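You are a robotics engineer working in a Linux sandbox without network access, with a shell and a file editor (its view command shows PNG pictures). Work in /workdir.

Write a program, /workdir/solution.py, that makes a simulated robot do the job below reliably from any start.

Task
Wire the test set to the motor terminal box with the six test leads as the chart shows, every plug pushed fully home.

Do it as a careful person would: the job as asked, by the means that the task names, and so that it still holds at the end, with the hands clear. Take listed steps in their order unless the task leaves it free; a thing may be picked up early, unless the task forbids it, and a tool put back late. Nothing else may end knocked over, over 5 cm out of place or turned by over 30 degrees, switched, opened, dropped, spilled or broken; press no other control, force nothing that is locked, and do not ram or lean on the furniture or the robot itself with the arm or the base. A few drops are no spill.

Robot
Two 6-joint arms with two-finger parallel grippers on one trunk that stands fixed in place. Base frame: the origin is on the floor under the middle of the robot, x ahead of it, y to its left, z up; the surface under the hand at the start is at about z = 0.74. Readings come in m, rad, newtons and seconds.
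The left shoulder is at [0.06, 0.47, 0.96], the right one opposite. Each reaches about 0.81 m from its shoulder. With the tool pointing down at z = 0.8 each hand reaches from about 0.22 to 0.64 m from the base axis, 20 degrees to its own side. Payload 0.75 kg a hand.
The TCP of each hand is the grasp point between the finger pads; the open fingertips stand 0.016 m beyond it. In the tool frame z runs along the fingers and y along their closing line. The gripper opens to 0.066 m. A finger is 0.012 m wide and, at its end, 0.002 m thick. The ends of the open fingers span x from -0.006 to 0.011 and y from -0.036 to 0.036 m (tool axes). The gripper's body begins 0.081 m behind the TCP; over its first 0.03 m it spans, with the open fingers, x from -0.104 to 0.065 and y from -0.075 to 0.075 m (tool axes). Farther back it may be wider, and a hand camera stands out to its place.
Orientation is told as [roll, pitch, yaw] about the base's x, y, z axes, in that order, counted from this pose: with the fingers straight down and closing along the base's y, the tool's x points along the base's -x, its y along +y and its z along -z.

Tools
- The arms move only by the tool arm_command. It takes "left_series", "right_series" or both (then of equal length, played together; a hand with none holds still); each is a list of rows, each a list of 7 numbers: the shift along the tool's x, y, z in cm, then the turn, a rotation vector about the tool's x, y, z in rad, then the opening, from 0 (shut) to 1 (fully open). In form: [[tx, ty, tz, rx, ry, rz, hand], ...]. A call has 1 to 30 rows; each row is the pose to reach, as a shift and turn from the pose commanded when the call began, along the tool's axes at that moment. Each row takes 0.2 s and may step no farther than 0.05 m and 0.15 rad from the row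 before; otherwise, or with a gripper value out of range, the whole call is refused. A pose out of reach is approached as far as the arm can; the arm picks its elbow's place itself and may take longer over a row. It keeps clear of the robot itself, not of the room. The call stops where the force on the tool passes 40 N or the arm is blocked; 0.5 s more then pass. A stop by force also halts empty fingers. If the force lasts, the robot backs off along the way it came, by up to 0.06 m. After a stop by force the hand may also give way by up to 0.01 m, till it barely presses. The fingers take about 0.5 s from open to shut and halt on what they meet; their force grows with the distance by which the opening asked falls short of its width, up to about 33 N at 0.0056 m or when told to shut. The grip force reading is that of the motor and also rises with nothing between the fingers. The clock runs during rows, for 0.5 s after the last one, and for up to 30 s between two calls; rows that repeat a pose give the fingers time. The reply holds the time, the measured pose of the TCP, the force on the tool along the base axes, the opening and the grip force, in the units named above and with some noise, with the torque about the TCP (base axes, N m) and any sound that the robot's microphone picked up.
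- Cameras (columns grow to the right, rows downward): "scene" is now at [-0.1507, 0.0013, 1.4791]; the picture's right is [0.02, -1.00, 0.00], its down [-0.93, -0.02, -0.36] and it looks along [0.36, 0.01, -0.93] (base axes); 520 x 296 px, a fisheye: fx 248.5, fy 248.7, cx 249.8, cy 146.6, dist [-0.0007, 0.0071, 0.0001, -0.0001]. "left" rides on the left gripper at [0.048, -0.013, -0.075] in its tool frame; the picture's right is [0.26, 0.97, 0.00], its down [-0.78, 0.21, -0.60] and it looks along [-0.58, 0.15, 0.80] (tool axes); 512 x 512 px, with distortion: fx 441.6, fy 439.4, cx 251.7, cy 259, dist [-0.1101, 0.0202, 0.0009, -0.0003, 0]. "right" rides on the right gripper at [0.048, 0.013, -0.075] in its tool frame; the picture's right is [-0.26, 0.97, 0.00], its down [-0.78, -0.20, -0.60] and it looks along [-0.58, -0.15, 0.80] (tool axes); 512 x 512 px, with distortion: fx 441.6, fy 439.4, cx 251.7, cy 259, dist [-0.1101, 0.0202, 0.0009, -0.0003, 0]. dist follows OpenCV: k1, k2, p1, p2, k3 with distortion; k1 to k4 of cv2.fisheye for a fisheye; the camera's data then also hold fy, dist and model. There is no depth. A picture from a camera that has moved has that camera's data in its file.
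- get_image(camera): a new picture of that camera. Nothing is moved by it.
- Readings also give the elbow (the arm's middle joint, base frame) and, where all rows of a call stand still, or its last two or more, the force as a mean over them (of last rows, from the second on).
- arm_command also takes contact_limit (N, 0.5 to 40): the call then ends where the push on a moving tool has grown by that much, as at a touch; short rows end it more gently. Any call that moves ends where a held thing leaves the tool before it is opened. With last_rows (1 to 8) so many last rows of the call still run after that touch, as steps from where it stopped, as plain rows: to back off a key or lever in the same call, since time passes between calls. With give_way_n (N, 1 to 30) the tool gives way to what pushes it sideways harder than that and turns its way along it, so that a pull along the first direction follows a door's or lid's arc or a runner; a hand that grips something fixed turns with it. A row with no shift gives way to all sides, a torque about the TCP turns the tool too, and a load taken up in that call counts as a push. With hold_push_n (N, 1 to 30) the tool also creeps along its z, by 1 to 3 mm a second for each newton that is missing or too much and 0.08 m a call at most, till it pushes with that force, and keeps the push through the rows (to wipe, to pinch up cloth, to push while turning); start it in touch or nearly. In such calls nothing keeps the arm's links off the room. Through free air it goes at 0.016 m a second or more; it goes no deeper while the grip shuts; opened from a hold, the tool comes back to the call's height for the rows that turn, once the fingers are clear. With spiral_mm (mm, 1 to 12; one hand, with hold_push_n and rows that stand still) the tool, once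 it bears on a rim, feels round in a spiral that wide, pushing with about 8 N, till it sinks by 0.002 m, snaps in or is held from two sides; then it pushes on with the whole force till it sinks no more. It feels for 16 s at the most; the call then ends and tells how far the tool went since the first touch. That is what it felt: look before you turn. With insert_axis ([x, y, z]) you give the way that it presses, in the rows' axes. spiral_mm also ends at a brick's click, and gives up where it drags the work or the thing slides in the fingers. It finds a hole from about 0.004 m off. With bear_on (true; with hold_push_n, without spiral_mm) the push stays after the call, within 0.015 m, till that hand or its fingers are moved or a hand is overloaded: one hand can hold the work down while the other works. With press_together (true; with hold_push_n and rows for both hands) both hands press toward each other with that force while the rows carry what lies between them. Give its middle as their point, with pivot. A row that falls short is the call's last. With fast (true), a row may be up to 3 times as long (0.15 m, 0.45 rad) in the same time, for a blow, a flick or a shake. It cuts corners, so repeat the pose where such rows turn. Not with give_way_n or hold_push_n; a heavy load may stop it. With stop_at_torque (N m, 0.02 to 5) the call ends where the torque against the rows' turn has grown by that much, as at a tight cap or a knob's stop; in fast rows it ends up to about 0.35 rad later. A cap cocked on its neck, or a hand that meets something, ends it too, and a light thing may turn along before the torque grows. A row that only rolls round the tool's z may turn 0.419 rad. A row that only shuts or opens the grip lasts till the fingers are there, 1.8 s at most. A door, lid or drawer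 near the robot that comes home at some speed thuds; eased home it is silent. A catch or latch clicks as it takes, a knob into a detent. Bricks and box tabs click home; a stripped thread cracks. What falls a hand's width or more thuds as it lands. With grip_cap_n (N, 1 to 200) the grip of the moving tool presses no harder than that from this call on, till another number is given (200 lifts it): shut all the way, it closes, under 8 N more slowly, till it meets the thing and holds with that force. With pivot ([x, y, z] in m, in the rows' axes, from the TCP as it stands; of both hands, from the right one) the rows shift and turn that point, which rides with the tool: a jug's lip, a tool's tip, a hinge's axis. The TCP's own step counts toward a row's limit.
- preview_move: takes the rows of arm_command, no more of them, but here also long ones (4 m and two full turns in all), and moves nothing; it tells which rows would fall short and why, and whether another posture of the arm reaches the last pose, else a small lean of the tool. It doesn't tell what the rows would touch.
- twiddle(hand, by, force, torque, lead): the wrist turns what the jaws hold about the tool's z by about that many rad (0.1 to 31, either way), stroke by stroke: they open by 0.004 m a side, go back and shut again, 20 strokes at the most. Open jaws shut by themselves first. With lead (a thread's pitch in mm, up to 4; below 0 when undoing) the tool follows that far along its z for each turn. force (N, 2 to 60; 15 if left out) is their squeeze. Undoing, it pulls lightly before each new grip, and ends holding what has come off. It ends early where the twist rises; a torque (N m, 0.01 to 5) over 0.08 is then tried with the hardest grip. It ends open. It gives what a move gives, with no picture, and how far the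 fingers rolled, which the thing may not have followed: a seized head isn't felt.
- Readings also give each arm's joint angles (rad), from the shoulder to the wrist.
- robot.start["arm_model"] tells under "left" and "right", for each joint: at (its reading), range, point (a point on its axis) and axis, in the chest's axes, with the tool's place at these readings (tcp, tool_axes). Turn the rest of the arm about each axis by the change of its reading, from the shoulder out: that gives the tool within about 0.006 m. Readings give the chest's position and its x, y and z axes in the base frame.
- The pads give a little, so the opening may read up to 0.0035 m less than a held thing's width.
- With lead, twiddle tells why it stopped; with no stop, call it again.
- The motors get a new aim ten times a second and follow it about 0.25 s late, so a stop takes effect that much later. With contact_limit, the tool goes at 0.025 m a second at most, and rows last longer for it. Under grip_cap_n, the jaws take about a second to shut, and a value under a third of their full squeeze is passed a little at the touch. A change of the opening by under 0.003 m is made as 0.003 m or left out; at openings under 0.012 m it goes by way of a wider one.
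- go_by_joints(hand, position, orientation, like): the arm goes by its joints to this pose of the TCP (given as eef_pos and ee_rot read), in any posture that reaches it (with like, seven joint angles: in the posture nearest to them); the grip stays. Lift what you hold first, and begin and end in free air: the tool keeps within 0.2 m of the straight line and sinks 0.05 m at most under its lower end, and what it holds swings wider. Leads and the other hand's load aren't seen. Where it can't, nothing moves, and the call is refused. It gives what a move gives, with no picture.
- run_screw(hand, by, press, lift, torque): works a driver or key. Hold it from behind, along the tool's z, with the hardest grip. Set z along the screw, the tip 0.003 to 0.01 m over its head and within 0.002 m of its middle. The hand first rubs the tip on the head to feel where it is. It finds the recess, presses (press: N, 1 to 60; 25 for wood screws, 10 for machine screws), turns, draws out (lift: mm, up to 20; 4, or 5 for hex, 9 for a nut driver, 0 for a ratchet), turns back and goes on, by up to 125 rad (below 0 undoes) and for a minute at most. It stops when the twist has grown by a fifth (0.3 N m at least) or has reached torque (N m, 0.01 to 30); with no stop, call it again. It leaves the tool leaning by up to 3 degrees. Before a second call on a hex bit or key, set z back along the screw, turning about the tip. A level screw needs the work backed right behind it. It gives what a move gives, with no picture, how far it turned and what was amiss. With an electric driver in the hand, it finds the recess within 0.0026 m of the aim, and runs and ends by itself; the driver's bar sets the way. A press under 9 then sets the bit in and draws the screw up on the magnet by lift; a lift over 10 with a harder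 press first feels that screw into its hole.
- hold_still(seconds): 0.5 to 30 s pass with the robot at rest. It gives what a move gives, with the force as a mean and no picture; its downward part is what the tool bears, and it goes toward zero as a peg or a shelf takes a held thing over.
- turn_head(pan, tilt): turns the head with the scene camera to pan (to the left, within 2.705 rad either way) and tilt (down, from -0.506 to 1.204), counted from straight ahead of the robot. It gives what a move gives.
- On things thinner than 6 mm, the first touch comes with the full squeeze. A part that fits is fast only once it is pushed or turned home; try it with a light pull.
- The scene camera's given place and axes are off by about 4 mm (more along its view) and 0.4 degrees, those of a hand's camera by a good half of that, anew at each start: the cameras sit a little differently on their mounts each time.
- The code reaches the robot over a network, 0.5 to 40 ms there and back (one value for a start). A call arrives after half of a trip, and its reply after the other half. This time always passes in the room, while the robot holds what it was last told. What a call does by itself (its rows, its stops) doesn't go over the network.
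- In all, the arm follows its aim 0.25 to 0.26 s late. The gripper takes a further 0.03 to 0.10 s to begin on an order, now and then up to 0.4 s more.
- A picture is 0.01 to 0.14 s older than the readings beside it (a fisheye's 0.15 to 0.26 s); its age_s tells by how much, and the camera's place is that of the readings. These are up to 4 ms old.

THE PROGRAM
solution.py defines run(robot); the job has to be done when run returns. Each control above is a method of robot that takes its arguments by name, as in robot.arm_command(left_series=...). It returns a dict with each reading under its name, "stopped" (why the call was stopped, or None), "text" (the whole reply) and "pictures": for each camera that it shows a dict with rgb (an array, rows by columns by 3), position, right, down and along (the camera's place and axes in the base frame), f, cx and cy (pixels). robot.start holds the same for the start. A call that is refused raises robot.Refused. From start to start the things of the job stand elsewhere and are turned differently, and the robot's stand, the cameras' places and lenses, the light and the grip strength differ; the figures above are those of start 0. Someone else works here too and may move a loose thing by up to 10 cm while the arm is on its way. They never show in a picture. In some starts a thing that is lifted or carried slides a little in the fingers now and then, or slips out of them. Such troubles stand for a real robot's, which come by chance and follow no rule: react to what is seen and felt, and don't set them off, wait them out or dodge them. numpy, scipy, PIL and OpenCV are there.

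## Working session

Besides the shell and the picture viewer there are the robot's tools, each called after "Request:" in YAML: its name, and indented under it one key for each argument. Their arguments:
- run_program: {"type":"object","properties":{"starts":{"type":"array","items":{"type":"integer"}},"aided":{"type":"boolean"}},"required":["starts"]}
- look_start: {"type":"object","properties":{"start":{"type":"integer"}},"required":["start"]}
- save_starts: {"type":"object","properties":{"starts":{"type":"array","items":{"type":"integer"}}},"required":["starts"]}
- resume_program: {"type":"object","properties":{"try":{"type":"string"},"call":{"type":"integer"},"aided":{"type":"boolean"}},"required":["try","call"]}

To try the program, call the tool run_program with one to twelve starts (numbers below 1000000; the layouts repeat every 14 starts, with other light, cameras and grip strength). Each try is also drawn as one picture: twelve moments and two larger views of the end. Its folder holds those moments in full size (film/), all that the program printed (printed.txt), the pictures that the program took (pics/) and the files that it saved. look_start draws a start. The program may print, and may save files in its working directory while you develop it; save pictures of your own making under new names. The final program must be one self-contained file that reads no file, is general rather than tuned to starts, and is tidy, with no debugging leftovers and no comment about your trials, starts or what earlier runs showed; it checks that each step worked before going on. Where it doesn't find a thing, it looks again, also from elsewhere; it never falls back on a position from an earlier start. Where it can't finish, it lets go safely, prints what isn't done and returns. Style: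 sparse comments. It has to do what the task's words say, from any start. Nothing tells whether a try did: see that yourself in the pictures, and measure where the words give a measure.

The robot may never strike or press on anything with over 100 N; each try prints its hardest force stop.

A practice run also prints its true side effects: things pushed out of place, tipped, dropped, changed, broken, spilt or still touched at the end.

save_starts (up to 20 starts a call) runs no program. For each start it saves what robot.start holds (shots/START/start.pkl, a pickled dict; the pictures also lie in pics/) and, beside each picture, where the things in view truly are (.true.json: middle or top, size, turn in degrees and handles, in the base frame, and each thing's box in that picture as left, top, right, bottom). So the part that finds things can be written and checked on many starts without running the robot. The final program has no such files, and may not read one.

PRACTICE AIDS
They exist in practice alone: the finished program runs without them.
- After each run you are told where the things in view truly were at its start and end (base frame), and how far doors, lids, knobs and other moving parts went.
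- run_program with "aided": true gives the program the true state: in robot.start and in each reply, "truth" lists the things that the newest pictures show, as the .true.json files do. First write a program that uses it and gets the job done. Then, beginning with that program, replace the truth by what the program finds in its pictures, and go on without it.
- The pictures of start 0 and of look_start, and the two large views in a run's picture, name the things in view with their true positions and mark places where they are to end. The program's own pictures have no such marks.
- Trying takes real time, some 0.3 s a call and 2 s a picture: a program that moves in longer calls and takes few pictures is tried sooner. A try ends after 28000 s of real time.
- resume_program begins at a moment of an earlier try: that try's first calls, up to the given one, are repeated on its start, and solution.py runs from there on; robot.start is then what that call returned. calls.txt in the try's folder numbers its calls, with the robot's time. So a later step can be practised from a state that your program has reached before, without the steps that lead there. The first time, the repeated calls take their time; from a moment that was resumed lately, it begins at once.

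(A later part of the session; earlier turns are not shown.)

Request:
run_program:
  starts: [429,430,431,432,433,434,435,436,437,439,440,466]

```text
start 429: the program ran to its end; ended at 1469 s after 1293 calls; force stops 0; side effects: none; picture: runs/037_start429/film.png
truly, at the start (base frame, m): blue test lead middle [0.296, 0.216, 0.743]; blue plug middle [0.401, 0.298, 0.746], turned -73.0 degrees; blue plug middle [0.445, 0.234, 0.747], turned -67.0 degrees; white test lead middle [0.347, 0.195, 0.744]; white plug middle [0.48, 0.162, 0.746], turned -120.0 degrees; white plug middle [0.448, 0.102, 0.746], turned -117.0 degrees; red test lead middle [0.387, 0.039, 0.743]; red plug middle [0.473, -0.073, 0.746], turned -129.0 degrees; black test lead middle [0.279, -0.092, 0.744]; black plug middle [0.411, -0.13, 0.746], turned -120.0 degrees; black plug middle [0.376, -0.189, 0.746], turned -120.0 degrees; yellow test lead middle [0.327, -0.153, 0.743]; yellow plug middle [0.464, -0.189, 0.746], turned -118.0 degrees; yellow plug middle [0.431, -0.249, 0.746], turned -118.0 degrees; green test lead middle [0.364, -0.313, 0.743]; green plug middle [0.497, -0.28, 0.746], turned -90.0 degrees
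truly, at the end (base frame, m): blue test lead middle [0.423, -0.108, 0.768]; blue plug middle [0.527, 0.054, 0.795], turned -90.0 degrees; white test lead middle [0.428, -0.179, 0.773]; white plug middle [0.527, -0.022, 0.795], turned -90.0 degrees; white plug middle [0.527, -0.33, 0.795], turned -90.0 degrees; red test lead middle [0.424, -0.027, 0.762]; red plug middle [0.527, -0.178, 0.795], turned -90.0 degrees; black test lead middle [0.412, -0.169, 0.763]; black plug middle [0.527, -0.06, 0.795], turned -90.0 degrees; black plug middle [0.527, -0.292, 0.795], turned -90.0 degrees; yellow test lead middle [0.446, -0.035, 0.77]; yellow plug middle [0.527, 0.092, 0.795], turned 90.0 degrees; yellow plug middle [0.527, -0.14, 0.795], turned 90.0 degrees; green test lead middle [0.437, -0.095, 0.77]; green plug middle [0.527, 0.016, 0.795], turned 90.0 degrees; green plug middle [0.527, -0.216, 0.795], turned 90.0 degrees

start 430: the program ran to its end; ended at 1599 s after 1442 calls; force stops 0; side effects: none; picture: runs/037_start430/film.png
truly, at the start (base frame, m): blue test lead middle [0.459, 0.425, 0.743]; blue plug middle [0.574, 0.507, 0.746], turned -69.0 degrees; blue plug middle [0.599, 0.444, 0.746], turned -69.0 degrees; white test lead middle [0.345, 0.288, 0.743]; white plug middle [0.48, 0.308, 0.746], turned -96.0 degrees; white plug middle [0.473, 0.241, 0.746], turned -96.0 degrees; red test lead middle [0.36, 0.155, 0.743]; red plug middle [0.499, 0.181, 0.746], turned -93.0 degrees; red plug middle [0.495, 0.113, 0.746], turned -93.0 degrees; black test lead middle [0.358, 0.013, 0.743]; black plug middle [0.481, -0.049, 0.746], turned -104.0 degrees; yellow test lead middle [0.36, -0.095, 0.743]; yellow plug middle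 [0.495, -0.136, 0.746], turned -121.0 degrees; yellow plug middle [0.46, -0.194, 0.746], turned -121.0 degrees; green test lead middle [0.369, -0.388, 0.743]
truly, at the end (base frame, m): blue test lead middle [0.42, 0.051, 0.774]; blue plug middle [0.527, -0.104, 0.795], turned -90.0 degrees; white test lead middle [0.425, -0.018, 0.775]; white plug middle [0.527, -0.18, 0.795], turned -90.0 degrees; red test lead middle [0.423, 0.125, 0.762]; red plug middle [0.527, -0.028, 0.795], turned -90.0 degrees; black test lead middle [0.411, -0.024, 0.763]; black plug middle [0.527, 0.09, 0.795], turned -90.0 degrees; yellow test lead middle [0.407, 0.135, 0.763]; yellow plug middle [0.527, 0.01, 0.795], turned -90.0 degrees; green test lead middle [0.408, 0.046, 0.769]; green plug middle [0.527, -0.066, 0.795], turned -90.0 degrees

start 431: the program ran to its end; ended at 1380 s after 1253 calls; force stops 0; side effects: none; picture: runs/037_start431/film.png
truly, at the start (base frame, m): blue test lead middle [0.284, 0.259, 0.743]; blue plug middle [0.416, 0.311, 0.746], turned -83.0 degrees; blue plug middle [0.424, 0.243, 0.746], turned -83.0 degrees; white test lead middle [0.477, 0.355, 0.743]; white plug middle [0.604, 0.303, 0.746], turned -126.0 degrees; white plug middle [0.563, 0.249, 0.746], turned -126.0 degrees; red test lead middle [0.311, 0.003, 0.743]; red plug middle [0.441, 0.062, 0.746], turned -80.0 degrees; red plug middle [0.45, -0.004, 0.746], turned -82.0 degrees; black test lead middle [0.317, -0.095, 0.745]; black plug middle [0.45, -0.112, 0.746], turned -115.0 degrees; black plug middle [0.415, -0.205, 0.746], turned -132.0 degrees; yellow test lead middle [0.349, -0.18, 0.743]; yellow plug middle [0.489, -0.161, 0.746],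 turned -103.0 degrees; yellow plug middle [0.48, -0.228, 0.746], turned -94.0 degrees; green test lead middle [0.428, -0.376, 0.743]
truly, at the end (base frame, m): blue test lead middle [0.419, -0.05, 0.768]; blue plug middle [0.527, 0.104, 0.795], turned -90.0 degrees; blue plug middle [0.527, -0.204, 0.795], turned -90.0 degrees; white test lead middle [0.47, -0.125, 0.795]; white plug middle [0.527, 0.028, 0.795], turned 90.0 degrees; red test lead middle [0.421, 0.026, 0.764]; black test lead middle [0.436, -0.119, 0.772]; black plug middle [0.527, -0.01, 0.795], turned -90.0 degrees; yellow test lead middle [0.415, 0.001, 0.763]; yellow plug middle [0.527, -0.09, 0.795], turned -90.0 degrees; green test lead middle [0.409, -0.047, 0.766]; green plug middle [0.527, 0.066, 0.795], turned -90.0 degrees; green plug middle [0.527, -0.166, 0.795], turned -90.0 degrees

start 432: the program ran to its end; ended at 1321 s after 1231 calls; force stops 0; side effects: none; picture: runs/037_start432/film.png
truly, at the start (base frame, m): blue test lead middle [0.385, 0.406, 0.743]; blue plug middle [0.521, 0.366, 0.746], turned -121.0 degrees; blue plug middle [0.486, 0.307, 0.746], turned -121.0 degrees; white test lead middle [0.303, 0.147, 0.743]; white plug middle [0.396, 0.248, 0.746], turned -57.0 degrees; white plug middle [0.433, 0.191, 0.746], turned -57.0 degrees; red test lead middle [0.337, 0.006, 0.743]; red plug middle [0.463, 0.069, 0.746], turned -77.0 degrees; red plug middle [0.478, 0.003, 0.746], turned -77.0 degrees; black test lead middle [0.348, -0.154, 0.743]; black plug middle [0.456, -0.07, 0.746], turned -66.0 degrees; black plug middle [0.482, -0.133, 0.746], turned -67.0 degrees; yellow test lead middle [0.289, -0.258, 0.743]; yellow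 plug middle [0.415, -0.215, 0.746], turned -84.0 degrees; yellow plug middle [0.436, -0.273, 0.746], turned -85.0 degrees; green test lead middle [0.39, -0.43, 0.743]
truly, at the end (base frame, m): blue test lead middle [0.418, 0.002, 0.771]; white test lead middle [0.424, -0.077, 0.772]; white plug middle [0.527, 0.078, 0.795], turned -90.0 degrees; white plug middle [0.527, -0.23, 0.795], turned -90.0 degrees; red test lead middle [0.42, 0.076, 0.766]; red plug middle [0.527, -0.078, 0.795], turned -90.0 degrees; black test lead middle [0.411, -0.075, 0.762]; black plug middle [0.527, -0.192, 0.795], turned -90.0 degrees; yellow test lead middle [0.404, 0.078, 0.767]; yellow plug middle [0.527, -0.04, 0.795], turned -90.0 degrees; green test lead middle [0.409, -0.003, 0.769]; green plug middle [0.527, 0.116, 0.795], turned -90.0 degrees; green plug middle [0.527, -0.116, 0.795], turned -90.0 degrees

start 433: the program ran to its end; ended at 1350 s after 1218 calls; force stops 0; side effects: none; picture: runs/037_start433/film.png
truly, at the start (base frame, m): blue test lead middle [0.362, 0.439, 0.743]; blue plug middle [0.493, 0.491, 0.746], turned -82.0 degrees; blue plug middle [0.502, 0.423, 0.746], turned -82.0 degrees; white test lead middle [0.372, 0.287, 0.747]; white plug middle [0.499, 0.332, 0.746], turned -83.0 degrees; white plug middle [0.508, 0.265, 0.746], turned -83.0 degrees; red test lead middle [0.29, 0.233, 0.743]; red plug middle [0.431, 0.242, 0.746], turned -100.0 degrees; red plug middle [0.419, 0.175, 0.746], turned -100.0 degrees; black test lead middle [0.277, -0.015, 0.744]; black plug middle [0.38, 0.073, 0.746], turned -63.0 degrees; black plug middle [0.411, 0.014, 0.746], turned -66.0 degrees; yellow test lead middle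 [0.278, -0.07, 0.744]; yellow plug middle [0.417, -0.053, 0.746], turned -93.0 degrees; yellow plug middle [0.411, -0.12, 0.746], turned -104.0 degrees; green test lead middle [0.359, -0.13, 0.743]
truly, at the end (base frame, m): blue test lead middle [0.417, 0.1, 0.775]; blue plug middle [0.527, -0.054, 0.795], turned -90.0 degrees; white test lead middle [0.423, 0.027, 0.778]; red test lead middle [0.423, 0.189, 0.767]; red plug middle [0.527, 0.022, 0.795], turned -90.0 degrees; black test lead middle [0.419, 0.049, 0.764]; black plug middle [0.527, -0.092, 0.795], turned -90.0 degrees; yellow test lead middle [0.428, 0.16, 0.768]; yellow plug middle [0.527, 0.06, 0.795], turned 90.0 degrees; green test lead middle [0.409, 0.101, 0.766]; green plug middle [0.527, -0.016, 0.795], turned -90.0 degrees

start 434: the program ran to its end; ended at 1461 s after 1331 calls; force stops 0; side effects: none; picture: runs/037_start434/film.png
truly, at the start (base frame, m): blue test lead middle [0.419, 0.464, 0.743]; blue plug middle [0.55, 0.411, 0.746], turned -126.0 degrees; blue plug middle [0.51, 0.356, 0.746], turned -126.0 degrees; white test lead middle [0.389, 0.308, 0.743]; white plug middle [0.515, 0.254, 0.746], turned -128.0 degrees; white plug middle [0.474, 0.2, 0.746], turned -127.0 degrees; red test lead middle [0.358, 0.106, 0.743]; red plug middle [0.498, 0.088, 0.746], turned -111.0 degrees; black test lead middle [0.294, -0.044, 0.743]; black plug middle [0.43, -0.025, 0.746], turned -96.0 degrees; black plug middle [0.423, -0.092, 0.746], turned -96.0 degrees; yellow test lead middle [0.36, -0.27, 0.743]; yellow plug middle [0.468, -0.179, 0.746], turned -64.0 degrees; yellow plug middle [0.498, -0.24, 0.746], turned -64.0 degrees; green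 test lead middle [0.387, -0.379, 0.743]; green plug middle [0.503, -0.306, 0.746], turned -72.0 degrees
truly, at the end (base frame, m): blue test lead middle [0.418, 0.005, 0.775]; white test lead middle [0.425, -0.074, 0.772]; white plug middle [0.527, 0.078, 0.795], turned -90.0 degrees; red test lead middle [0.42, 0.077, 0.766]; red plug middle [0.527, -0.078, 0.795], turned -90.0 degrees; black test lead middle [0.411, -0.078, 0.763]; yellow test lead middle [0.404, 0.074, 0.766]; yellow plug middle [0.527, -0.04, 0.795], turned -90.0 degrees; green test lead middle [0.41, -0.01, 0.768]; green plug middle [0.527, 0.116, 0.795], turned -90.0 degrees; green plug middle [0.527, -0.116, 0.795], turned -90.0 degrees

start 435: the program ran to its end; ended at 1436 s after 1329 calls; force stops 0; side effects: none; picture: runs/037_start435/film.png
truly, at the start (base frame, m): blue test lead middle [0.357, 0.414, 0.743]; blue plug middle [0.464, 0.322, 0.746], turned -117.0 degrees; white test lead middle [0.302, 0.255, 0.743]; white plug middle [0.438, 0.27, 0.746], turned -98.0 degrees; white plug middle [0.428, 0.202, 0.746], turned -98.0 degrees; red test lead middle [0.3, 0.006, 0.743]; red plug middle [0.411, 0.094, 0.746], turned -65.0 degrees; red plug middle [0.439, 0.032, 0.746], turned -66.0 degrees; black test lead middle [0.355, -0.119, 0.743]; black plug middle [0.479, -0.058, 0.746], turned -79.0 degrees; black plug middle [0.49, -0.125, 0.746], turned -75.0 degrees; yellow test lead middle [0.307, -0.173, 0.744]; yellow plug middle [0.44, -0.196, 0.747], turned -107.0 degrees; yellow plug middle [0.421, -0.266, 0.746], turned -118.0 degrees; green test lead middle [0.443, -0.352, 0.743]; green plug middle [0.577, -0.323, 0.746], turned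 -92.0 degrees
truly, at the end (base frame, m): blue test lead middle [0.418, 0.001, 0.773]; white test lead middle [0.425, -0.075, 0.771]; white plug middle [0.527, 0.078, 0.795], turned -90.0 degrees; red test lead middle [0.421, 0.076, 0.765]; red plug middle [0.527, -0.078, 0.795], turned -90.0 degrees; black test lead middle [0.41, -0.075, 0.764]; black plug middle [0.527, 0.04, 0.795], turned -90.0 degrees; black plug middle [0.527, -0.192, 0.795], turned -90.0 degrees; yellow test lead middle [0.404, 0.073, 0.766]; yellow plug middle [0.527, -0.04, 0.795], turned -90.0 degrees; green test lead middle [0.412, -0.011, 0.769]; green plug middle [0.527, 0.116, 0.795], turned -90.0 degrees; green plug middle [0.527, -0.116, 0.795], turned -90.0 degrees

start 436: the program ran to its end; ended at 1511 s after 1401 calls; force stops 0; side effects: none; picture: runs/037_start436/film.png
truly, at the start (base frame, m): blue test lead middle [0.436, 0.383, 0.743]; blue plug middle [0.579, 0.346, 0.746], turned -99.0 degrees; white test lead middle [0.365, 0.284, 0.743]; white plug middle [0.5, 0.261, 0.746], turned -117.0 degrees; white plug middle [0.471, 0.199, 0.746], turned -116.0 degrees; red test lead middle [0.296, 0.034, 0.743]; red plug middle [0.428, 0.083, 0.746], turned -83.0 degrees; red plug middle [0.436, 0.016, 0.746], turned -83.0 degrees; black test lead middle [0.299, -0.113, 0.743]; black plug middle [0.428, -0.069, 0.746], turned -85.0 degrees; black plug middle [0.434, -0.137, 0.746], turned -86.0 degrees; yellow test lead middle [0.339, -0.211, 0.743]; yellow plug middle [0.479, -0.193, 0.746], turned -97.0 degrees; yellow plug middle [0.47, -0.261, 0.746], turned -97.0 degrees; green test lead middle [0.394, -0.353, 0.743]
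truly, at the end (base frame, m): blue test lead middle [0.418, 0.0, 0.772]; white test lead middle [0.424, -0.075, 0.774]; white plug middle [0.527, 0.078, 0.795], turned -90.0 degrees; red test lead middle [0.42, 0.077, 0.766]; red plug middle [0.527, -0.078, 0.795], turned -90.0 degrees; black test lead middle [0.41, -0.074, 0.764]; black plug middle [0.527, -0.192, 0.795], turned -90.0 degrees; yellow test lead middle [0.404, 0.074, 0.766]; yellow plug middle [0.527, -0.04, 0.795], turned -90.0 degrees; green test lead middle [0.408, 0.0, 0.77]; green plug middle [0.527, 0.116, 0.795], turned -89.0 degrees; green plug middle [0.527, -0.116, 0.795], turned -90.0 degrees

start 437: the program ran to its end; ended at 1408 s after 1283 calls; force stops 1, the hardest at 40 N; side effects: none; picture: runs/037_start437/film.png
truly, at the start (base frame, m): blue test lead middle [0.412, 0.282, 0.743]; blue plug middle [0.548, 0.32, 0.746], turned -89.0 degrees; blue plug middle [0.55, 0.252, 0.746], turned -89.0 degrees; white test lead middle [0.347, 0.123, 0.743]; white plug middle [0.457, 0.199, 0.746], turned -73.0 degrees; white plug middle [0.484, 0.137, 0.746], turned -71.0 degrees; red test lead middle [0.342, 0.082, 0.744]; red plug middle [0.483, 0.093, 0.747], turned -93.0 degrees; black test lead middle [0.311, -0.066, 0.743]; black plug middle [0.442, -0.104, 0.746], turned -120.0 degrees; black plug middle [0.408, -0.163, 0.746], turned -121.0 degrees; yellow test lead middle [0.361, -0.151, 0.743]; yellow plug middle [0.497, -0.19, 0.746], turned -120.0 degrees; yellow plug middle [0.463, -0.249, 0.746], turned -120.0 degrees; green test lead middle [0.298, -0.445, 0.743]; green plug middle [0.427, -0.399, 0.746], turned -85.0 degrees
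truly, at the end (base frame, m): blue test lead middle [0.419, -0.048, 0.769]; blue plug middle [0.527, 0.104, 0.795], turned -90.0 degrees; blue plug middle [0.527, -0.204, 0.795], turned -90.0 degrees; white test lead middle [0.426, -0.121, 0.769]; white plug middle [0.527, 0.028, 0.795], turned -90.0 degrees; red test lead middle [0.42, 0.025, 0.764]; black test lead middle [0.414, -0.112, 0.762]; black plug middle [0.527, -0.01, 0.795], turned -90.0 degrees; yellow test lead middle [0.434, -0.006, 0.78]; yellow plug middle [0.527, -0.09, 0.795], turned -90.0 degrees; green test lead middle [0.409, -0.049, 0.767]; green plug middle [0.527, 0.066, 0.795], turned -90.0 degrees; green plug middle [0.527, -0.166, 0.795], turned -89.0 degrees

start 439: the program ran to its end; ended at 1293 s after 1196 calls; force stops 0; side effects: none; picture: runs/037_start439/film.png
truly, at the start (base frame, m): blue test lead middle [0.345, 0.311, 0.743]; blue plug middle [0.482, 0.344, 0.746], turned -90.0 degrees; blue plug middle [0.482, 0.276, 0.746], turned -90.0 degrees; white test lead middle [0.359, 0.119, 0.743]; white plug middle [0.477, 0.188, 0.746], turned -74.0 degrees; white plug middle [0.496, 0.122, 0.746], turned -74.0 degrees; red test lead middle [0.323, -0.032, 0.743]; red plug middle [0.444, 0.041, 0.746], turned -73.0 degrees; red plug middle [0.464, -0.024, 0.746], turned -73.0 degrees; black test lead middle [0.313, -0.153, 0.743]; black plug middle [0.442, -0.1, 0.746], turned -84.0 degrees; black plug middle [0.445, -0.165, 0.747], turned -81.0 degrees; yellow test lead middle [0.352, -0.201, 0.743]; yellow plug middle [0.492, -0.21, 0.746], turned -106.0 degrees; yellow plug middle [0.473, -0.273, 0.746], turned -114.0 degrees; green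 test lead middle [0.332, -0.355, 0.743]
truly, at the end (base frame, m): blue test lead middle [0.419, -0.051, 0.77]; blue plug middle [0.527, 0.104, 0.795], turned -90.0 degrees; blue plug middle [0.527, -0.204, 0.795], turned -90.0 degrees; white test lead middle [0.431, -0.118, 0.771]; white plug middle [0.527, 0.028, 0.795], turned -90.0 degrees; red test lead middle [0.42, 0.027, 0.766]; black test lead middle [0.44, -0.089, 0.776]; black plug middle [0.527, -0.01, 0.795], turned -90.0 degrees; yellow test lead middle [0.441, 0.017, 0.786]; yellow plug middle [0.527, -0.09, 0.795], turned -90.0 degrees; green test lead middle [0.409, -0.052, 0.768]; green plug middle [0.527, 0.066, 0.795], turned -89.0 degrees; green plug middle [0.527, -0.166, 0.795], turned -90.0 degrees

start 440: the program ran to its end; ended at 1280 s after 1198 calls; force stops 0; side effects: none; picture: runs/037_start440/film.png
truly, at the start (base frame, m): blue test lead middle [0.345, 0.373, 0.743]; blue plug middle [0.486, 0.377, 0.746], turned -102.0 degrees; blue plug middle [0.471, 0.311, 0.746], turned -102.0 degrees; white test lead middle [0.329, 0.166, 0.743]; white plug middle [0.435, 0.25, 0.746], turned -64.0 degrees; white plug middle [0.465, 0.189, 0.746], turned -65.0 degrees; red test lead middle [0.357, 0.066, 0.743]; red plug middle [0.48, 0.137, 0.746], turned -75.0 degrees; red plug middle [0.498, 0.071, 0.746], turned -74.0 degrees; black test lead middle [0.302, 0.036, 0.744]; black plug middle [0.436, 0.008, 0.747], turned -110.0 degrees; black plug middle [0.406, -0.053, 0.746], turned -117.0 degrees; yellow test lead middle [0.294, -0.282, 0.743]; yellow plug middle [0.379, -0.169, 0.746], turned -51.0 degrees; yellow plug middle [0.422, -0.222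, 0.746], turned -51.0 degrees; green test lead middle [0.402, -0.343, 0.743]
truly, at the end (base frame, m): blue test lead middle [0.417, -0.006, 0.778]; white test lead middle [0.423, -0.076, 0.775]; white plug middle [0.527, 0.078, 0.795], turned -89.0 degrees; red test lead middle [0.419, 0.079, 0.766]; red plug middle [0.527, -0.078, 0.795], turned -90.0 degrees; black test lead middle [0.436, -0.085, 0.778]; yellow test lead middle [0.404, 0.074, 0.766]; yellow plug middle [0.527, -0.04, 0.795], turned -90.0 degrees; green test lead middle [0.409, -0.01, 0.771]; green plug middle [0.527, 0.116, 0.795], turned -90.0 degrees; green plug middle [0.527, -0.116, 0.795], turned -90.0 degrees

start 466: the program ran to its end; ended at 1299 s after 1193 calls; force stops 0; side effects: none; picture: runs/037_start466/film.png
truly, at the start (base frame, m): blue test lead middle [0.374, 0.438, 0.743]; blue plug middle [0.503, 0.495, 0.746], turned -80.0 degrees; blue plug middle [0.515, 0.427, 0.746], turned -80.0 degrees; white test lead middle [0.459, 0.386, 0.743]; white plug middle [0.584, 0.433, 0.746], turned -125.0 degrees; white plug middle [0.546, 0.377, 0.746], turned -125.0 degrees; red test lead middle [0.351, 0.292, 0.743]; red plug middle [0.484, 0.243, 0.746], turned -124.0 degrees; red plug middle [0.446, 0.187, 0.746], turned -124.0 degrees; black test lead middle [0.328, -0.047, 0.743]; black plug middle [0.426, 0.049, 0.746], turned -59.0 degrees; black plug middle [0.46, -0.01, 0.746], turned -59.0 degrees; yellow test lead middle [0.271, -0.146, 0.743]; yellow plug middle [0.364, -0.04, 0.746], turned -55.0 degrees; yellow plug middle [0.403, -0.095, 0.746], turned -55.0 degrees; green test lead middle [0.257, -0.272, 0.743]
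truly, at the end (base frame, m): blue test lead middle [0.417, 0.101, 0.776]; blue plug middle [0.527, -0.054, 0.795], turned -91.0 degrees; white test lead middle [0.448, 0.009, 0.791]; red test lead middle [0.419, 0.179, 0.774]; red plug middle [0.527, 0.022, 0.795], turned -90.0 degrees; black test lead middle [0.41, 0.029, 0.765]; black plug middle [0.527, 0.14, 0.795], turned -90.0 degrees; black plug middle [0.527, -0.092, 0.795], turned -90.0 degrees; yellow test lead middle [0.406, 0.185, 0.765]; yellow plug middle [0.527, 0.06, 0.795], turned -90.0 degrees; green test lead middle [0.409, 0.097, 0.768]; green plug middle [0.527, -0.016, 0.795], turned -90.0 degrees
```

```bash
cd /workdir && for d in runs/037_*; do echo $d printed=$(wc -c < $d/printed.txt) setbacks=$(grep -c '!!' $d/log.txt) stops=$(grep -c 'stopped in row' $d/log.txt) $(grep '== home' $d/log.txt | tr '\n' ' '); done; sed -e "s/03\[3-6\]/037/" dev/t84.py | sed -e '/^import random/,$d' > dev/t85.py; cat >> dev/t85.py <<'E'
v=np.array([o[2]['c'][-1] for o in out]); print(len(v),np.percentile(v,[0,2,10,50,90,100]).round(2))
for o in out:
    if o[2]['c'][-1]<-0.5: print('  ',o[0],o[2]['call'],o[1],' '.join('%d:%.1f%s'%(f,x,'*'*s) for f,x,s,_ in o[2]['p']),'| x',np.diff(o[2]['x']).round(1),'c',np.round(o[2]['c'],1))
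E
python dev/t85.py | cut -c1-200; grep -h '!!' runs/037_*/log.txt | cut -c1-120; grep -n "stopped in row" runs/037_start437/log.txt | cut -c1-260
```

```text
runs/037_start429 printed=0 setbacks=3 stops=0 [1290] == home 12
runs/037_start430 printed=0 setbacks=1 stops=1 [1439] == home 12
runs/037_start431 printed=0 setbacks=0 stops=0 [1250] == home 12
runs/037_start432 printed=0 setbacks=0 stops=0 [1228] == home 12
runs/037_start433 printed=0 setbacks=1 stops=0 [1215] == home 12
runs/037_start434 printed=0 setbacks=0 stops=0 [1328] == home 12
runs/037_start435 printed=0 setbacks=0 stops=6 [1326] == home 12
runs/037_start436 printed=0 setbacks=0 stops=2 [1398] == home 12
runs/037_start437 printed=0 setbacks=0 stops=4 [1280] == home 12
runs/037_start439 printed=0 setbacks=1 stops=1 [1193] == home 12
runs/037_start440 printed=0 setbacks=0 stops=1 [1195] == home 12
runs/037_start466 printed=0 setbacks=1 stops=9 [1190] == home 12
by force
18 2 [-0.16 -0.02  0.15  0.33] 0.0
22 53 [-0.1  0.   0.1  0.2] 0.0
25 57 [-0.21 -0.1   0.    0.1 ] 0.0
28 20 [-0.2  -0.15 -0.02  0.1 ] 0.0
31 6 [-0.17 -0.08  0.    0.07] 0.0
34 2 [-0.5  -0.48 -0.45 -0.43] 0.0
repushed 4 [-0.94 -0.28  0.    0.02] 0.25
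drift first->last [-0.55 -0.4  -0.1   0.1   0.18]
144 [-1.1  -0.31 -0.2   0.    0.2   0.8 ]
   037_start437 791 ('yellow', 0, 1) 7:17.3 13:18.2 18:18.5 22:18.8 25:18.9 28:18.9 31:19.6* 34:19.9 | x [-2.3 -0.4] c [-1.1]
[990] !! setback the right hand met something
[1180] !! setback the fingers did not close on the blue plug alone
[1192] !! setback the fingers did not get down beside the blue plug
[1300] !! setback the blue plug sits askew in the fingers
[910] !! setback the white plug sits askew in the fingers
[625] !! setback the right hand met something
[774] !! setback the left hand met something
782:[322]   mv right [516.2 -12.7 806.8] q [0.9, 0.98, 0.94, -0.5, 0.83, 1.16] lag [ 72.5 -55.5  36.7] F [-25.7  -6.8  -1.4] op 0.012 stopped in row 4 (right hand): the arm was blocked; the commanded pose is now the measured one heard: snap stops so far: 1 sto
786:[324]   mv right [516.1 -12.3 806.9] q [0.9, 0.98, 0.94, -0.5, 0.83, 1.16] lag [ 77.7 -61.4  38.6] F [-32.2 -10.7  -1.8] op 0.012 stopped in row 6 (right hand): the arm was blocked; the commanded pose is now the measured one stops so far: 2 stopped in row 
1779:[760]   mv left [509.8 142.3 808.4] q [0.75, 0.69, 1.49, -0.6, 0.66, 1.2] lag [58.4 45.2 36.3] F [-38.5   9.8  -1.2] op 0.012 stopped in row 4 (left hand): the force on the tool passed its limit at 40 N (the readings are from after the stop); the commande
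1787:[764]   mv left [513.3 142.2 807.7] q [0.75, 0.69, 1.5, -0.63, 0.64, 1.23] lag [ 1.8 -2.6 16. ] F [-1.5  1.6  0.7] op 0.0118 stopped in row 1 (left hand): the arm was blocked; the commanded pose is now the measured one stops so far: 4, the hardest at 40 N
```

```bash
cd /workdir && for s in 466 435 436 430 439 440; do echo == $s; grep -A4 "stopped in row" runs/037_start$s/log.txt | grep "stopped in\|push\|==" | sed -e 's/q \[[^]]*\]//' -e 's/; the commanded pose is now the measured one//' | cut -c1-190; done; echo; sed -n '/^\[74[0-9]\]/,/^\[795\]/p' runs/037_start437/log.txt | grep -v "track\|stride\|creep" | sed -e 's/q \[[^]]*\]//' | cut -c1-170 | head -70
```

```text
== 466
[253]   mv right [517.9  56.1 806.3]  lag [ 77.9 -59.1  35.8] F [-27.4 -11.8  -2.2] op 0.012 stopped in row 4 (right hand): the arm was blocked heard: snap stops so far: 1 stopped in row 4 (
[254] push 22 17.13 [-27.4 -11.8  -2.2]
[255]   mv right [517.8  56.  806.5]  lag [ 87.  -68.3  47.4] F [-15.9   4.3  -6.3] op 0.012 stopped in row 6 (right hand): the arm was blocked stops so far: 2 stopped in row 6 (right hand):
[256] push 25 17.14 [-15.9   4.3  -6.3]
[390]   mv left [520.1  26.6 806.9]  lag [72.9 58.  37.6] F [-32.1  10.1  -2.4] op 0.012 stopped in row 4 (left hand): the arm was blocked heard: snap stops so far: 3 stopped in row 4 (left 
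[391] push 25 17.67 [-32.1  10.1  -2.4]
[392]   mv left [520.7  26.  806.2]  lag [76.5 61.3 40.6] F [-21.9  -0.3  -1.3] op 0.012 stopped in row 6 (left hand): the arm was blocked stops so far: 4 stopped in row 6 (left hand): the a
[393] push 28 17.79 [-21.9  -0.3  -1.3]
[557]   mv right [517.5 -17.1 806.7]  lag [ 70.9 -59.8  36.6] F [2.4 5.3 2.6] op 0.012 stopped in row 3 (right hand): the arm was blocked stops so far: 5 stopped in row 3 (right hand): the a
[558] push 28 17.87 [2.4 5.3 2.6]
[1150]   mv left [512.6 -50.2 803.1]  lag [76.7 59.1 32.9] F [-28.2  13.5   1.4] op 0.012 stopped in row 4 (left hand): the arm was blocked stops so far: 6 stopped in row 4 (left hand): the 
[1151] push 22 13.21 [-28.2  13.5   1.4]
[1152]   mv left [514.9 -50.7 802.6]  lag [83.9 68.5 35.8] F [-27.   11.7   1.7] op 0.012 stopped in row 6 (left hand): the arm was blocked stops so far: 7 stopped in row 6 (left hand): the 
[1153] push 25 15.33 [-27.   11.7   1.7]
[1154]   mv left [516.2 -50.4 802.4]  lag [91.8 77.5 38.1] F [-24.8   6.2  -3. ] op 0.012 stopped in row 6 (left hand): the arm was blocked heard: snap stops so far: 8 stopped in row 6 (left
[1155] push 28 16.44 [-24.8   6.2  -3. ]
[1156]   mv left [516.8 -50.7 802.3]  lag [99.2 87.3 40.1] F [-27.6   8.8  -3. ] op 0.012 stopped in row 6 (left hand): the arm was blocked stops so far: 9 stopped in row 6 (left hand): the 
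[1157] push 31 17.32 [-27.6   8.8  -3. ]
== 435
[227]   mv left [494.2 -67.3 806.7]  lag [84.9 64.4 31.2] F [-30.7  15.1   1.4] op 0.012 stopped in row 4 (left hand): the arm was blocked stops so far: 1 stopped in row 4 (left hand): the a
[228] push 22 10.2 [-30.7  15.1   1.4]
[229]   mv left [495.5 -69.2 805.8]  lag [94.  76.3 34.8] F [-15.3  -5.9  -2.3] op 0.012 stopped in row 6 (left hand): the arm was blocked stops so far: 2 stopped in row 6 (left hand): the a
[230] push 25 12.04 [-15.3  -5.9  -2.3]
[231]   mv left [497.5 -69.  805.6]  lag [102.8  86.1  36.2] F [-30.8  11.9  -0.9] op 0.012 stopped in row 6 (left hand): the arm was blocked stops so far: 3 stopped in row 6 (left hand): th
[232] push 28 13.79 [-30.8  11.9  -0.9]
[233]   mv left [496.8 -68.4 805.4]  lag [113.7  96.7  38.1] F [-23.5   5.   -5.1] op 0.012 stopped in row 6 (left hand): the arm was blocked stops so far: 4 stopped in row 6 (left hand): th
[234] push 31 13.87 [-23.5   5.   -5.1]
[235]   mv left [497.4 -68.3 805.2]  lag [122.3 107.3  40.4] F [-8.7 13.6  0.8] op 0.012 stopped in row 5 (left hand): the arm was blocked stops so far: 5 stopped in row 5 (left hand): the a
[236] push 34 13.93 [-8.7 13.6  0.8]
[252]   mv left [486.2 -69.2 806. ]  lag [79.1 59.7 31.2] F [-23.    5.3   0.4] op 0.0118 stopped in row 4 (left hand): the arm was blocked stops so far: 6 stopped in row 4 (left hand): the 
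[253] push 22 17.34 [-23.    5.3   0.4]
== 436
[347]   mv right [516.7  36.9 807.7]  lag [ 83.8 -65.   47.3] F [-3.1 -4.2  0.2] op 0.0117 stopped in row 3 (right hand): the arm was blocked stops so far: 1 stopped in row 3 (right hand): t
[348] push 25 17.46 [-3.1 -4.2  0.2]
[959]   mv left [509.1 153.8 809.1]  lag [63.6 46.7 40.2] F [-37.    6.8  -2.7] op 0.0117 stopped in row 4 (left hand): the arm was blocked stops so far: 2 stopped in row 4 (left hand): the 
[960] push 34 11.4 [-37.    6.8  -2.7]
== 430
[378]   mv left [514.7 -23.2 807.9]  lag [76.1 59.2 34.2] F [-18.9  -1.9   1.5] op 0.0118 stopped in row 4 (left hand): the arm was blocked stops so far: 1 stopped in row 4 (left hand): the 
[379] push 25 17.37 [-18.9  -1.9   1.5]
== 439
[359]   mv right [518.6 -13.2 806.4]  lag [ 72.  -55.5  36.2] F [-23.1  -1.8   0.8] op 0.012 stopped in row 4 (right hand): the arm was blocked stops so far: 1 stopped in row 4 (right hand):
[360] push 25 16.66 [-23.1  -1.8   0.8]
== 440
[487]   mv right [516.8 -43.1 807.9]  lag [ 72.7 -55.7  36.9] F [-31.   -8.6  -1.2] op 0.012 stopped in row 4 (right hand): the arm was blocked stops so far: 1 stopped in row 4 (right hand):
[488] push 28 17.25 [-31.   -8.6  -1.2]

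[740]   mv left [492.4 140.7 805.1]  lag [4.2 1.5 9.8] F [-6.7  5.2  2.2] op 0.0126  stops so far: 2
[741] held [-0.0012 -0.0019 -0.0043 -0.0179 -0.3229 -0.1207] [0.9 1.  1. ] [0.7 1.  1. ] [1.05, 0.99, 1.04, 1.05, 1.05, 1.05, 1.09]
[741] tip [-5.2 -1.3 -1.1] [-6.7  5.2  2.2] True
[742]   mv left [494.3 141.2 804.6]  lag [ 5.2  1.3 10.4] F [-6.6  5.2  1.5] op 0.0126  stops so far: 2
[743] held [-0.0021 -0.002  -0.0063 -0.0194 -0.1694 -0.1762] [0.9 1.  1. ] [0.7 1.  1. ] [1.06, 0.99, 1.01, 1.07, 1.07, 1.06, 1.1]
[743] tip [-3.3 -0.4 -1.5] [-6.6  5.2  1.5] True
[744]   mv left [498.4 143.6 807.3]  lag [ 7.5 -0.2 19.6] F [-4.2  1.5 -3.4] op 0.0126  stops so far: 2
[745] held [ 0.0032 -0.0016  0.0016 -0.0309 -0.1736 -0.0362] [0.9 1.  1. ] [0.7 1.  1. ] [1.05, 1.01, 1.01, 1.05, 1.05, 1.05, 1.09]
[745] tip [1.  1.4 1.2] [-4.2  1.5 -3.4] True
[746]   mv left [501.5 142.1 806.6]  lag [ 5.5  0.7 10.9] F [-7.5  5.8  1.6] op 0.0126  stops so far: 2
[747] held [ 0.0082 -0.0019  0.0023 -0.0262 -0.0853  0.0019] [0.9 1.  1. ] [0.7 1.  1. ] [1.04, 0.99, 0.92, 1.03, 1.04, 1.03, 1.08]
[747] tip [ 3.9 -0.1  0.3] [-7.5  5.8  1.6] True
[748]   mv left [504.  141.6 806.9]  lag [16.7  9.9 15.4] F [-10.8   2.9   0.2] op 0.0124  stops so far: 2
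[749] push 7 6.233 [-10.8   2.9   0.2]
[750]   mv left [508.4 141.9 808.4]  lag [25.6 18.2 20.2] F [-19.7   6.5   0.3] op 0.012  stops so far: 2
[751] push 13 10.85 [-19.7   6.5   0.3]
[752]   mv left [508.4 141.8 808.2]  lag [37.3 25.6 25.4] F [-25.8   8.    1.5] op 0.012  stops so far: 2
[753] push 18 10.85 [-25.8   8.    1.5]
[754]   mv left [508.6 141.7 808.3]  lag [44.5 32.3 29.2] F [-30.3   8.8   0.4] op 0.012  stops so far: 2
[755] push 22 10.86 [-30.3   8.8   0.4]
[756]   mv left [508.6 142.1 808.5]  lag [49.3 36.4 31.5] F [-32.3   8.    1.3] op 0.012  stops so far: 2
[757] push 25 11.04 [-32.3   8.    1.3]
[758]   mv left [509.9 142.2 808.3]  lag [52.8 40.9 34.2] F [-34.6   9.2   0.8] op 0.012  stops so far: 2
[759] push 28 12.29 [-34.6   9.2   0.8]
[760]   mv left [509.8 142.3 808.4]  lag [58.4 45.2 36.3] F [-38.5   9.8  -1.2] op 0.012 stopped in row 4 (left hand): the force on the tool passed its limit at 40 N (the
[761] push 31 12.63 [-38.5   9.8  -1.2]
[762]   mv left [513.7 141.7 807.3]  lag [59.7 50.8 39.9] F [-23.   -5.6  -3.5] op 0.0118  stops so far: 3, the hardest at 40 N
[763] push 34 15.79 [-23.   -5.6  -3.5]
[764]   mv left [513.3 142.2 807.7]  lag [ 1.8 -2.6 16. ] F [-1.5  1.6  0.7] op 0.0118 stopped in row 1 (left hand): the arm was blocked; the commanded pose is now the me
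[765]   mv left [512.6 142.3 807.5]  lag [ 4.7 -3.8 14.1] F [-2.9  1.9  0.1] op 0.0238  stops so far: 4, the hardest at 40 N
[766] seat [ -0.7  -0.   -0.  -58.4   2.2  -1. ] [0.9 0.  1. ] [1. 0. 1.]
[766] == seated yellow (0, 1) False 0.01629
[767]   mv left [483.4 141.8 817.2]  lag [ 1.  -4.8 19.2] F [ 7.2 -6.2 -3.5] op 0.0238  stops so far: 4, the hardest at 40 N
[769]   mv left [488.3 145.5 803.6]  lag [ 7.9 -2.5 12. ] F [-5.6  5.3  2.3] op 0.0238  stops so far: 4, the hardest at 40 N
[771]   mv left [488.6 145.1 803.4]  lag [ 7.9 -2.4 11.8] F [-5.8  5.2  2.5] op 0.0238  stops so far: 4, the hardest at 40 N
[772]   mv left [488.7 143.8 803.4]  lag [ 7.8 -1.1 11.8] F [-5.1  3.9  1.1] op 0.0012  stops so far: 4, the hardest at 40 N
[773]   mv left [489.5 143.8 803. ]  lag [17.2  9.  14.9] F [-10.    3.3   0.9] op 0.0012  stops so far: 4, the hardest at 40 N
[774] push 7 17.27 [-10.    3.3   0.9]
[775]   mv left [490.5 144.1 803.3]  lag [20.2 12.7 22.8] F [-0.8 -8.4 -3.3] op 0.0012  stops so far: 4, the hardest at 40 N
[776] push 13 18.21 [-0.8 -8.4 -3.3]
[777]   mv left [490.4 144.  804. ]  lag [36.  21.9 27.9] F [-13.2  -0.9  -5. ] op 0.0012  stops so far: 4, the hardest at 40 N
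[778] push 18 18.49 [-13.2  -0.9  -5. ]
[779]   mv left [491.2 144.1 804.4]  lag [38.2 26.1 30.5] F [-13.8  -4.7  -3.6] op 0.001  stops so far: 4, the hardest at 40 N
[780] push 22 18.75 [-13.8  -4.7  -3.6]
[781]   mv left [491.1 144.4 804.8]  lag [44.3 29.6 33.9] F [-16.1  -5.1  -4.6] op 0.001  stops so far: 4, the hardest at 40 N
[782] push 25 18.91 [-16.1  -5.1  -4.6]
[783]   mv left [491.2 144.1 804.9]  lag [47.9 36.9 36.8] F [-13.6  -9.7  -6. ] op 0.001  stops so far: 4, the hardest at 40 N
[784] push 28 18.88 [-13.6  -9.7  -6. ]
[785]   mv left [492.  143.7 805. ]  lag [50.6 34.6 33.6] F [-28.1   3.5   0.1] op 0.001  heard: snap stops so far: 4, the hardest at 40 N
[786] push 31 19.62 [-28.1   3.5   0.1]
[787]   mv left [492.1 143.5 805.4]  lag [58.9 43.1 40.5] F [-28.6   0.4  -3.4] op 0.001  stops so far: 4, the hardest at 40 N
[788] push 34 19.9 [-28.6   0.4  -3.4]
[789]   mv left [489.8 142.4 805.2]  lag [ 5.5 -0.7 14.7] F [-4.1  3.3  0.7] op 0.001  stops so far: 4, the hardest at 40 N
[790]   mv left [489.4 142.4 805.1]  lag [ 5.9 -0.7 14.9] F [-0.21  0.79 -0.28] op 0.024  stops so far: 4, the hardest at 40 N
[791] seat [  0.4   0.1   0.  -56.5  10.9 -21.3] [0.8 0.  1. ] [1. 0. 1.]
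[791] == seated yellow (0, 1) True 0.01735
[792]   mv left [462.3 143.9 846.7]  lag [-0.3 -5.5 17.6] F [ 6.4 -6.  -4.1] op 0.024  stops so far: 4, the hardest at 40 N
[793]   mv left [450.4 145.  864.4]  lag [-1.8 -4.  17.1] F [ 5.6 -5.8 -2.5] op 0.024  stops so far: 4, the hardest at 40 N
[794]   mv left [445.6 146.7 870.9]  lag [ 2.1 -3.9 16.5] F [-1.1  0.9 -1.8] op 0.024  stops so far: 4, the hardest at 40 N
[795]   mv left [426.2  81.2 964.8]  lag [ 4.5 -1.8 11.7] F [-9.8  9.2 -2.6] op 0.066  stops so far: 4, the hardest at 40 N
```

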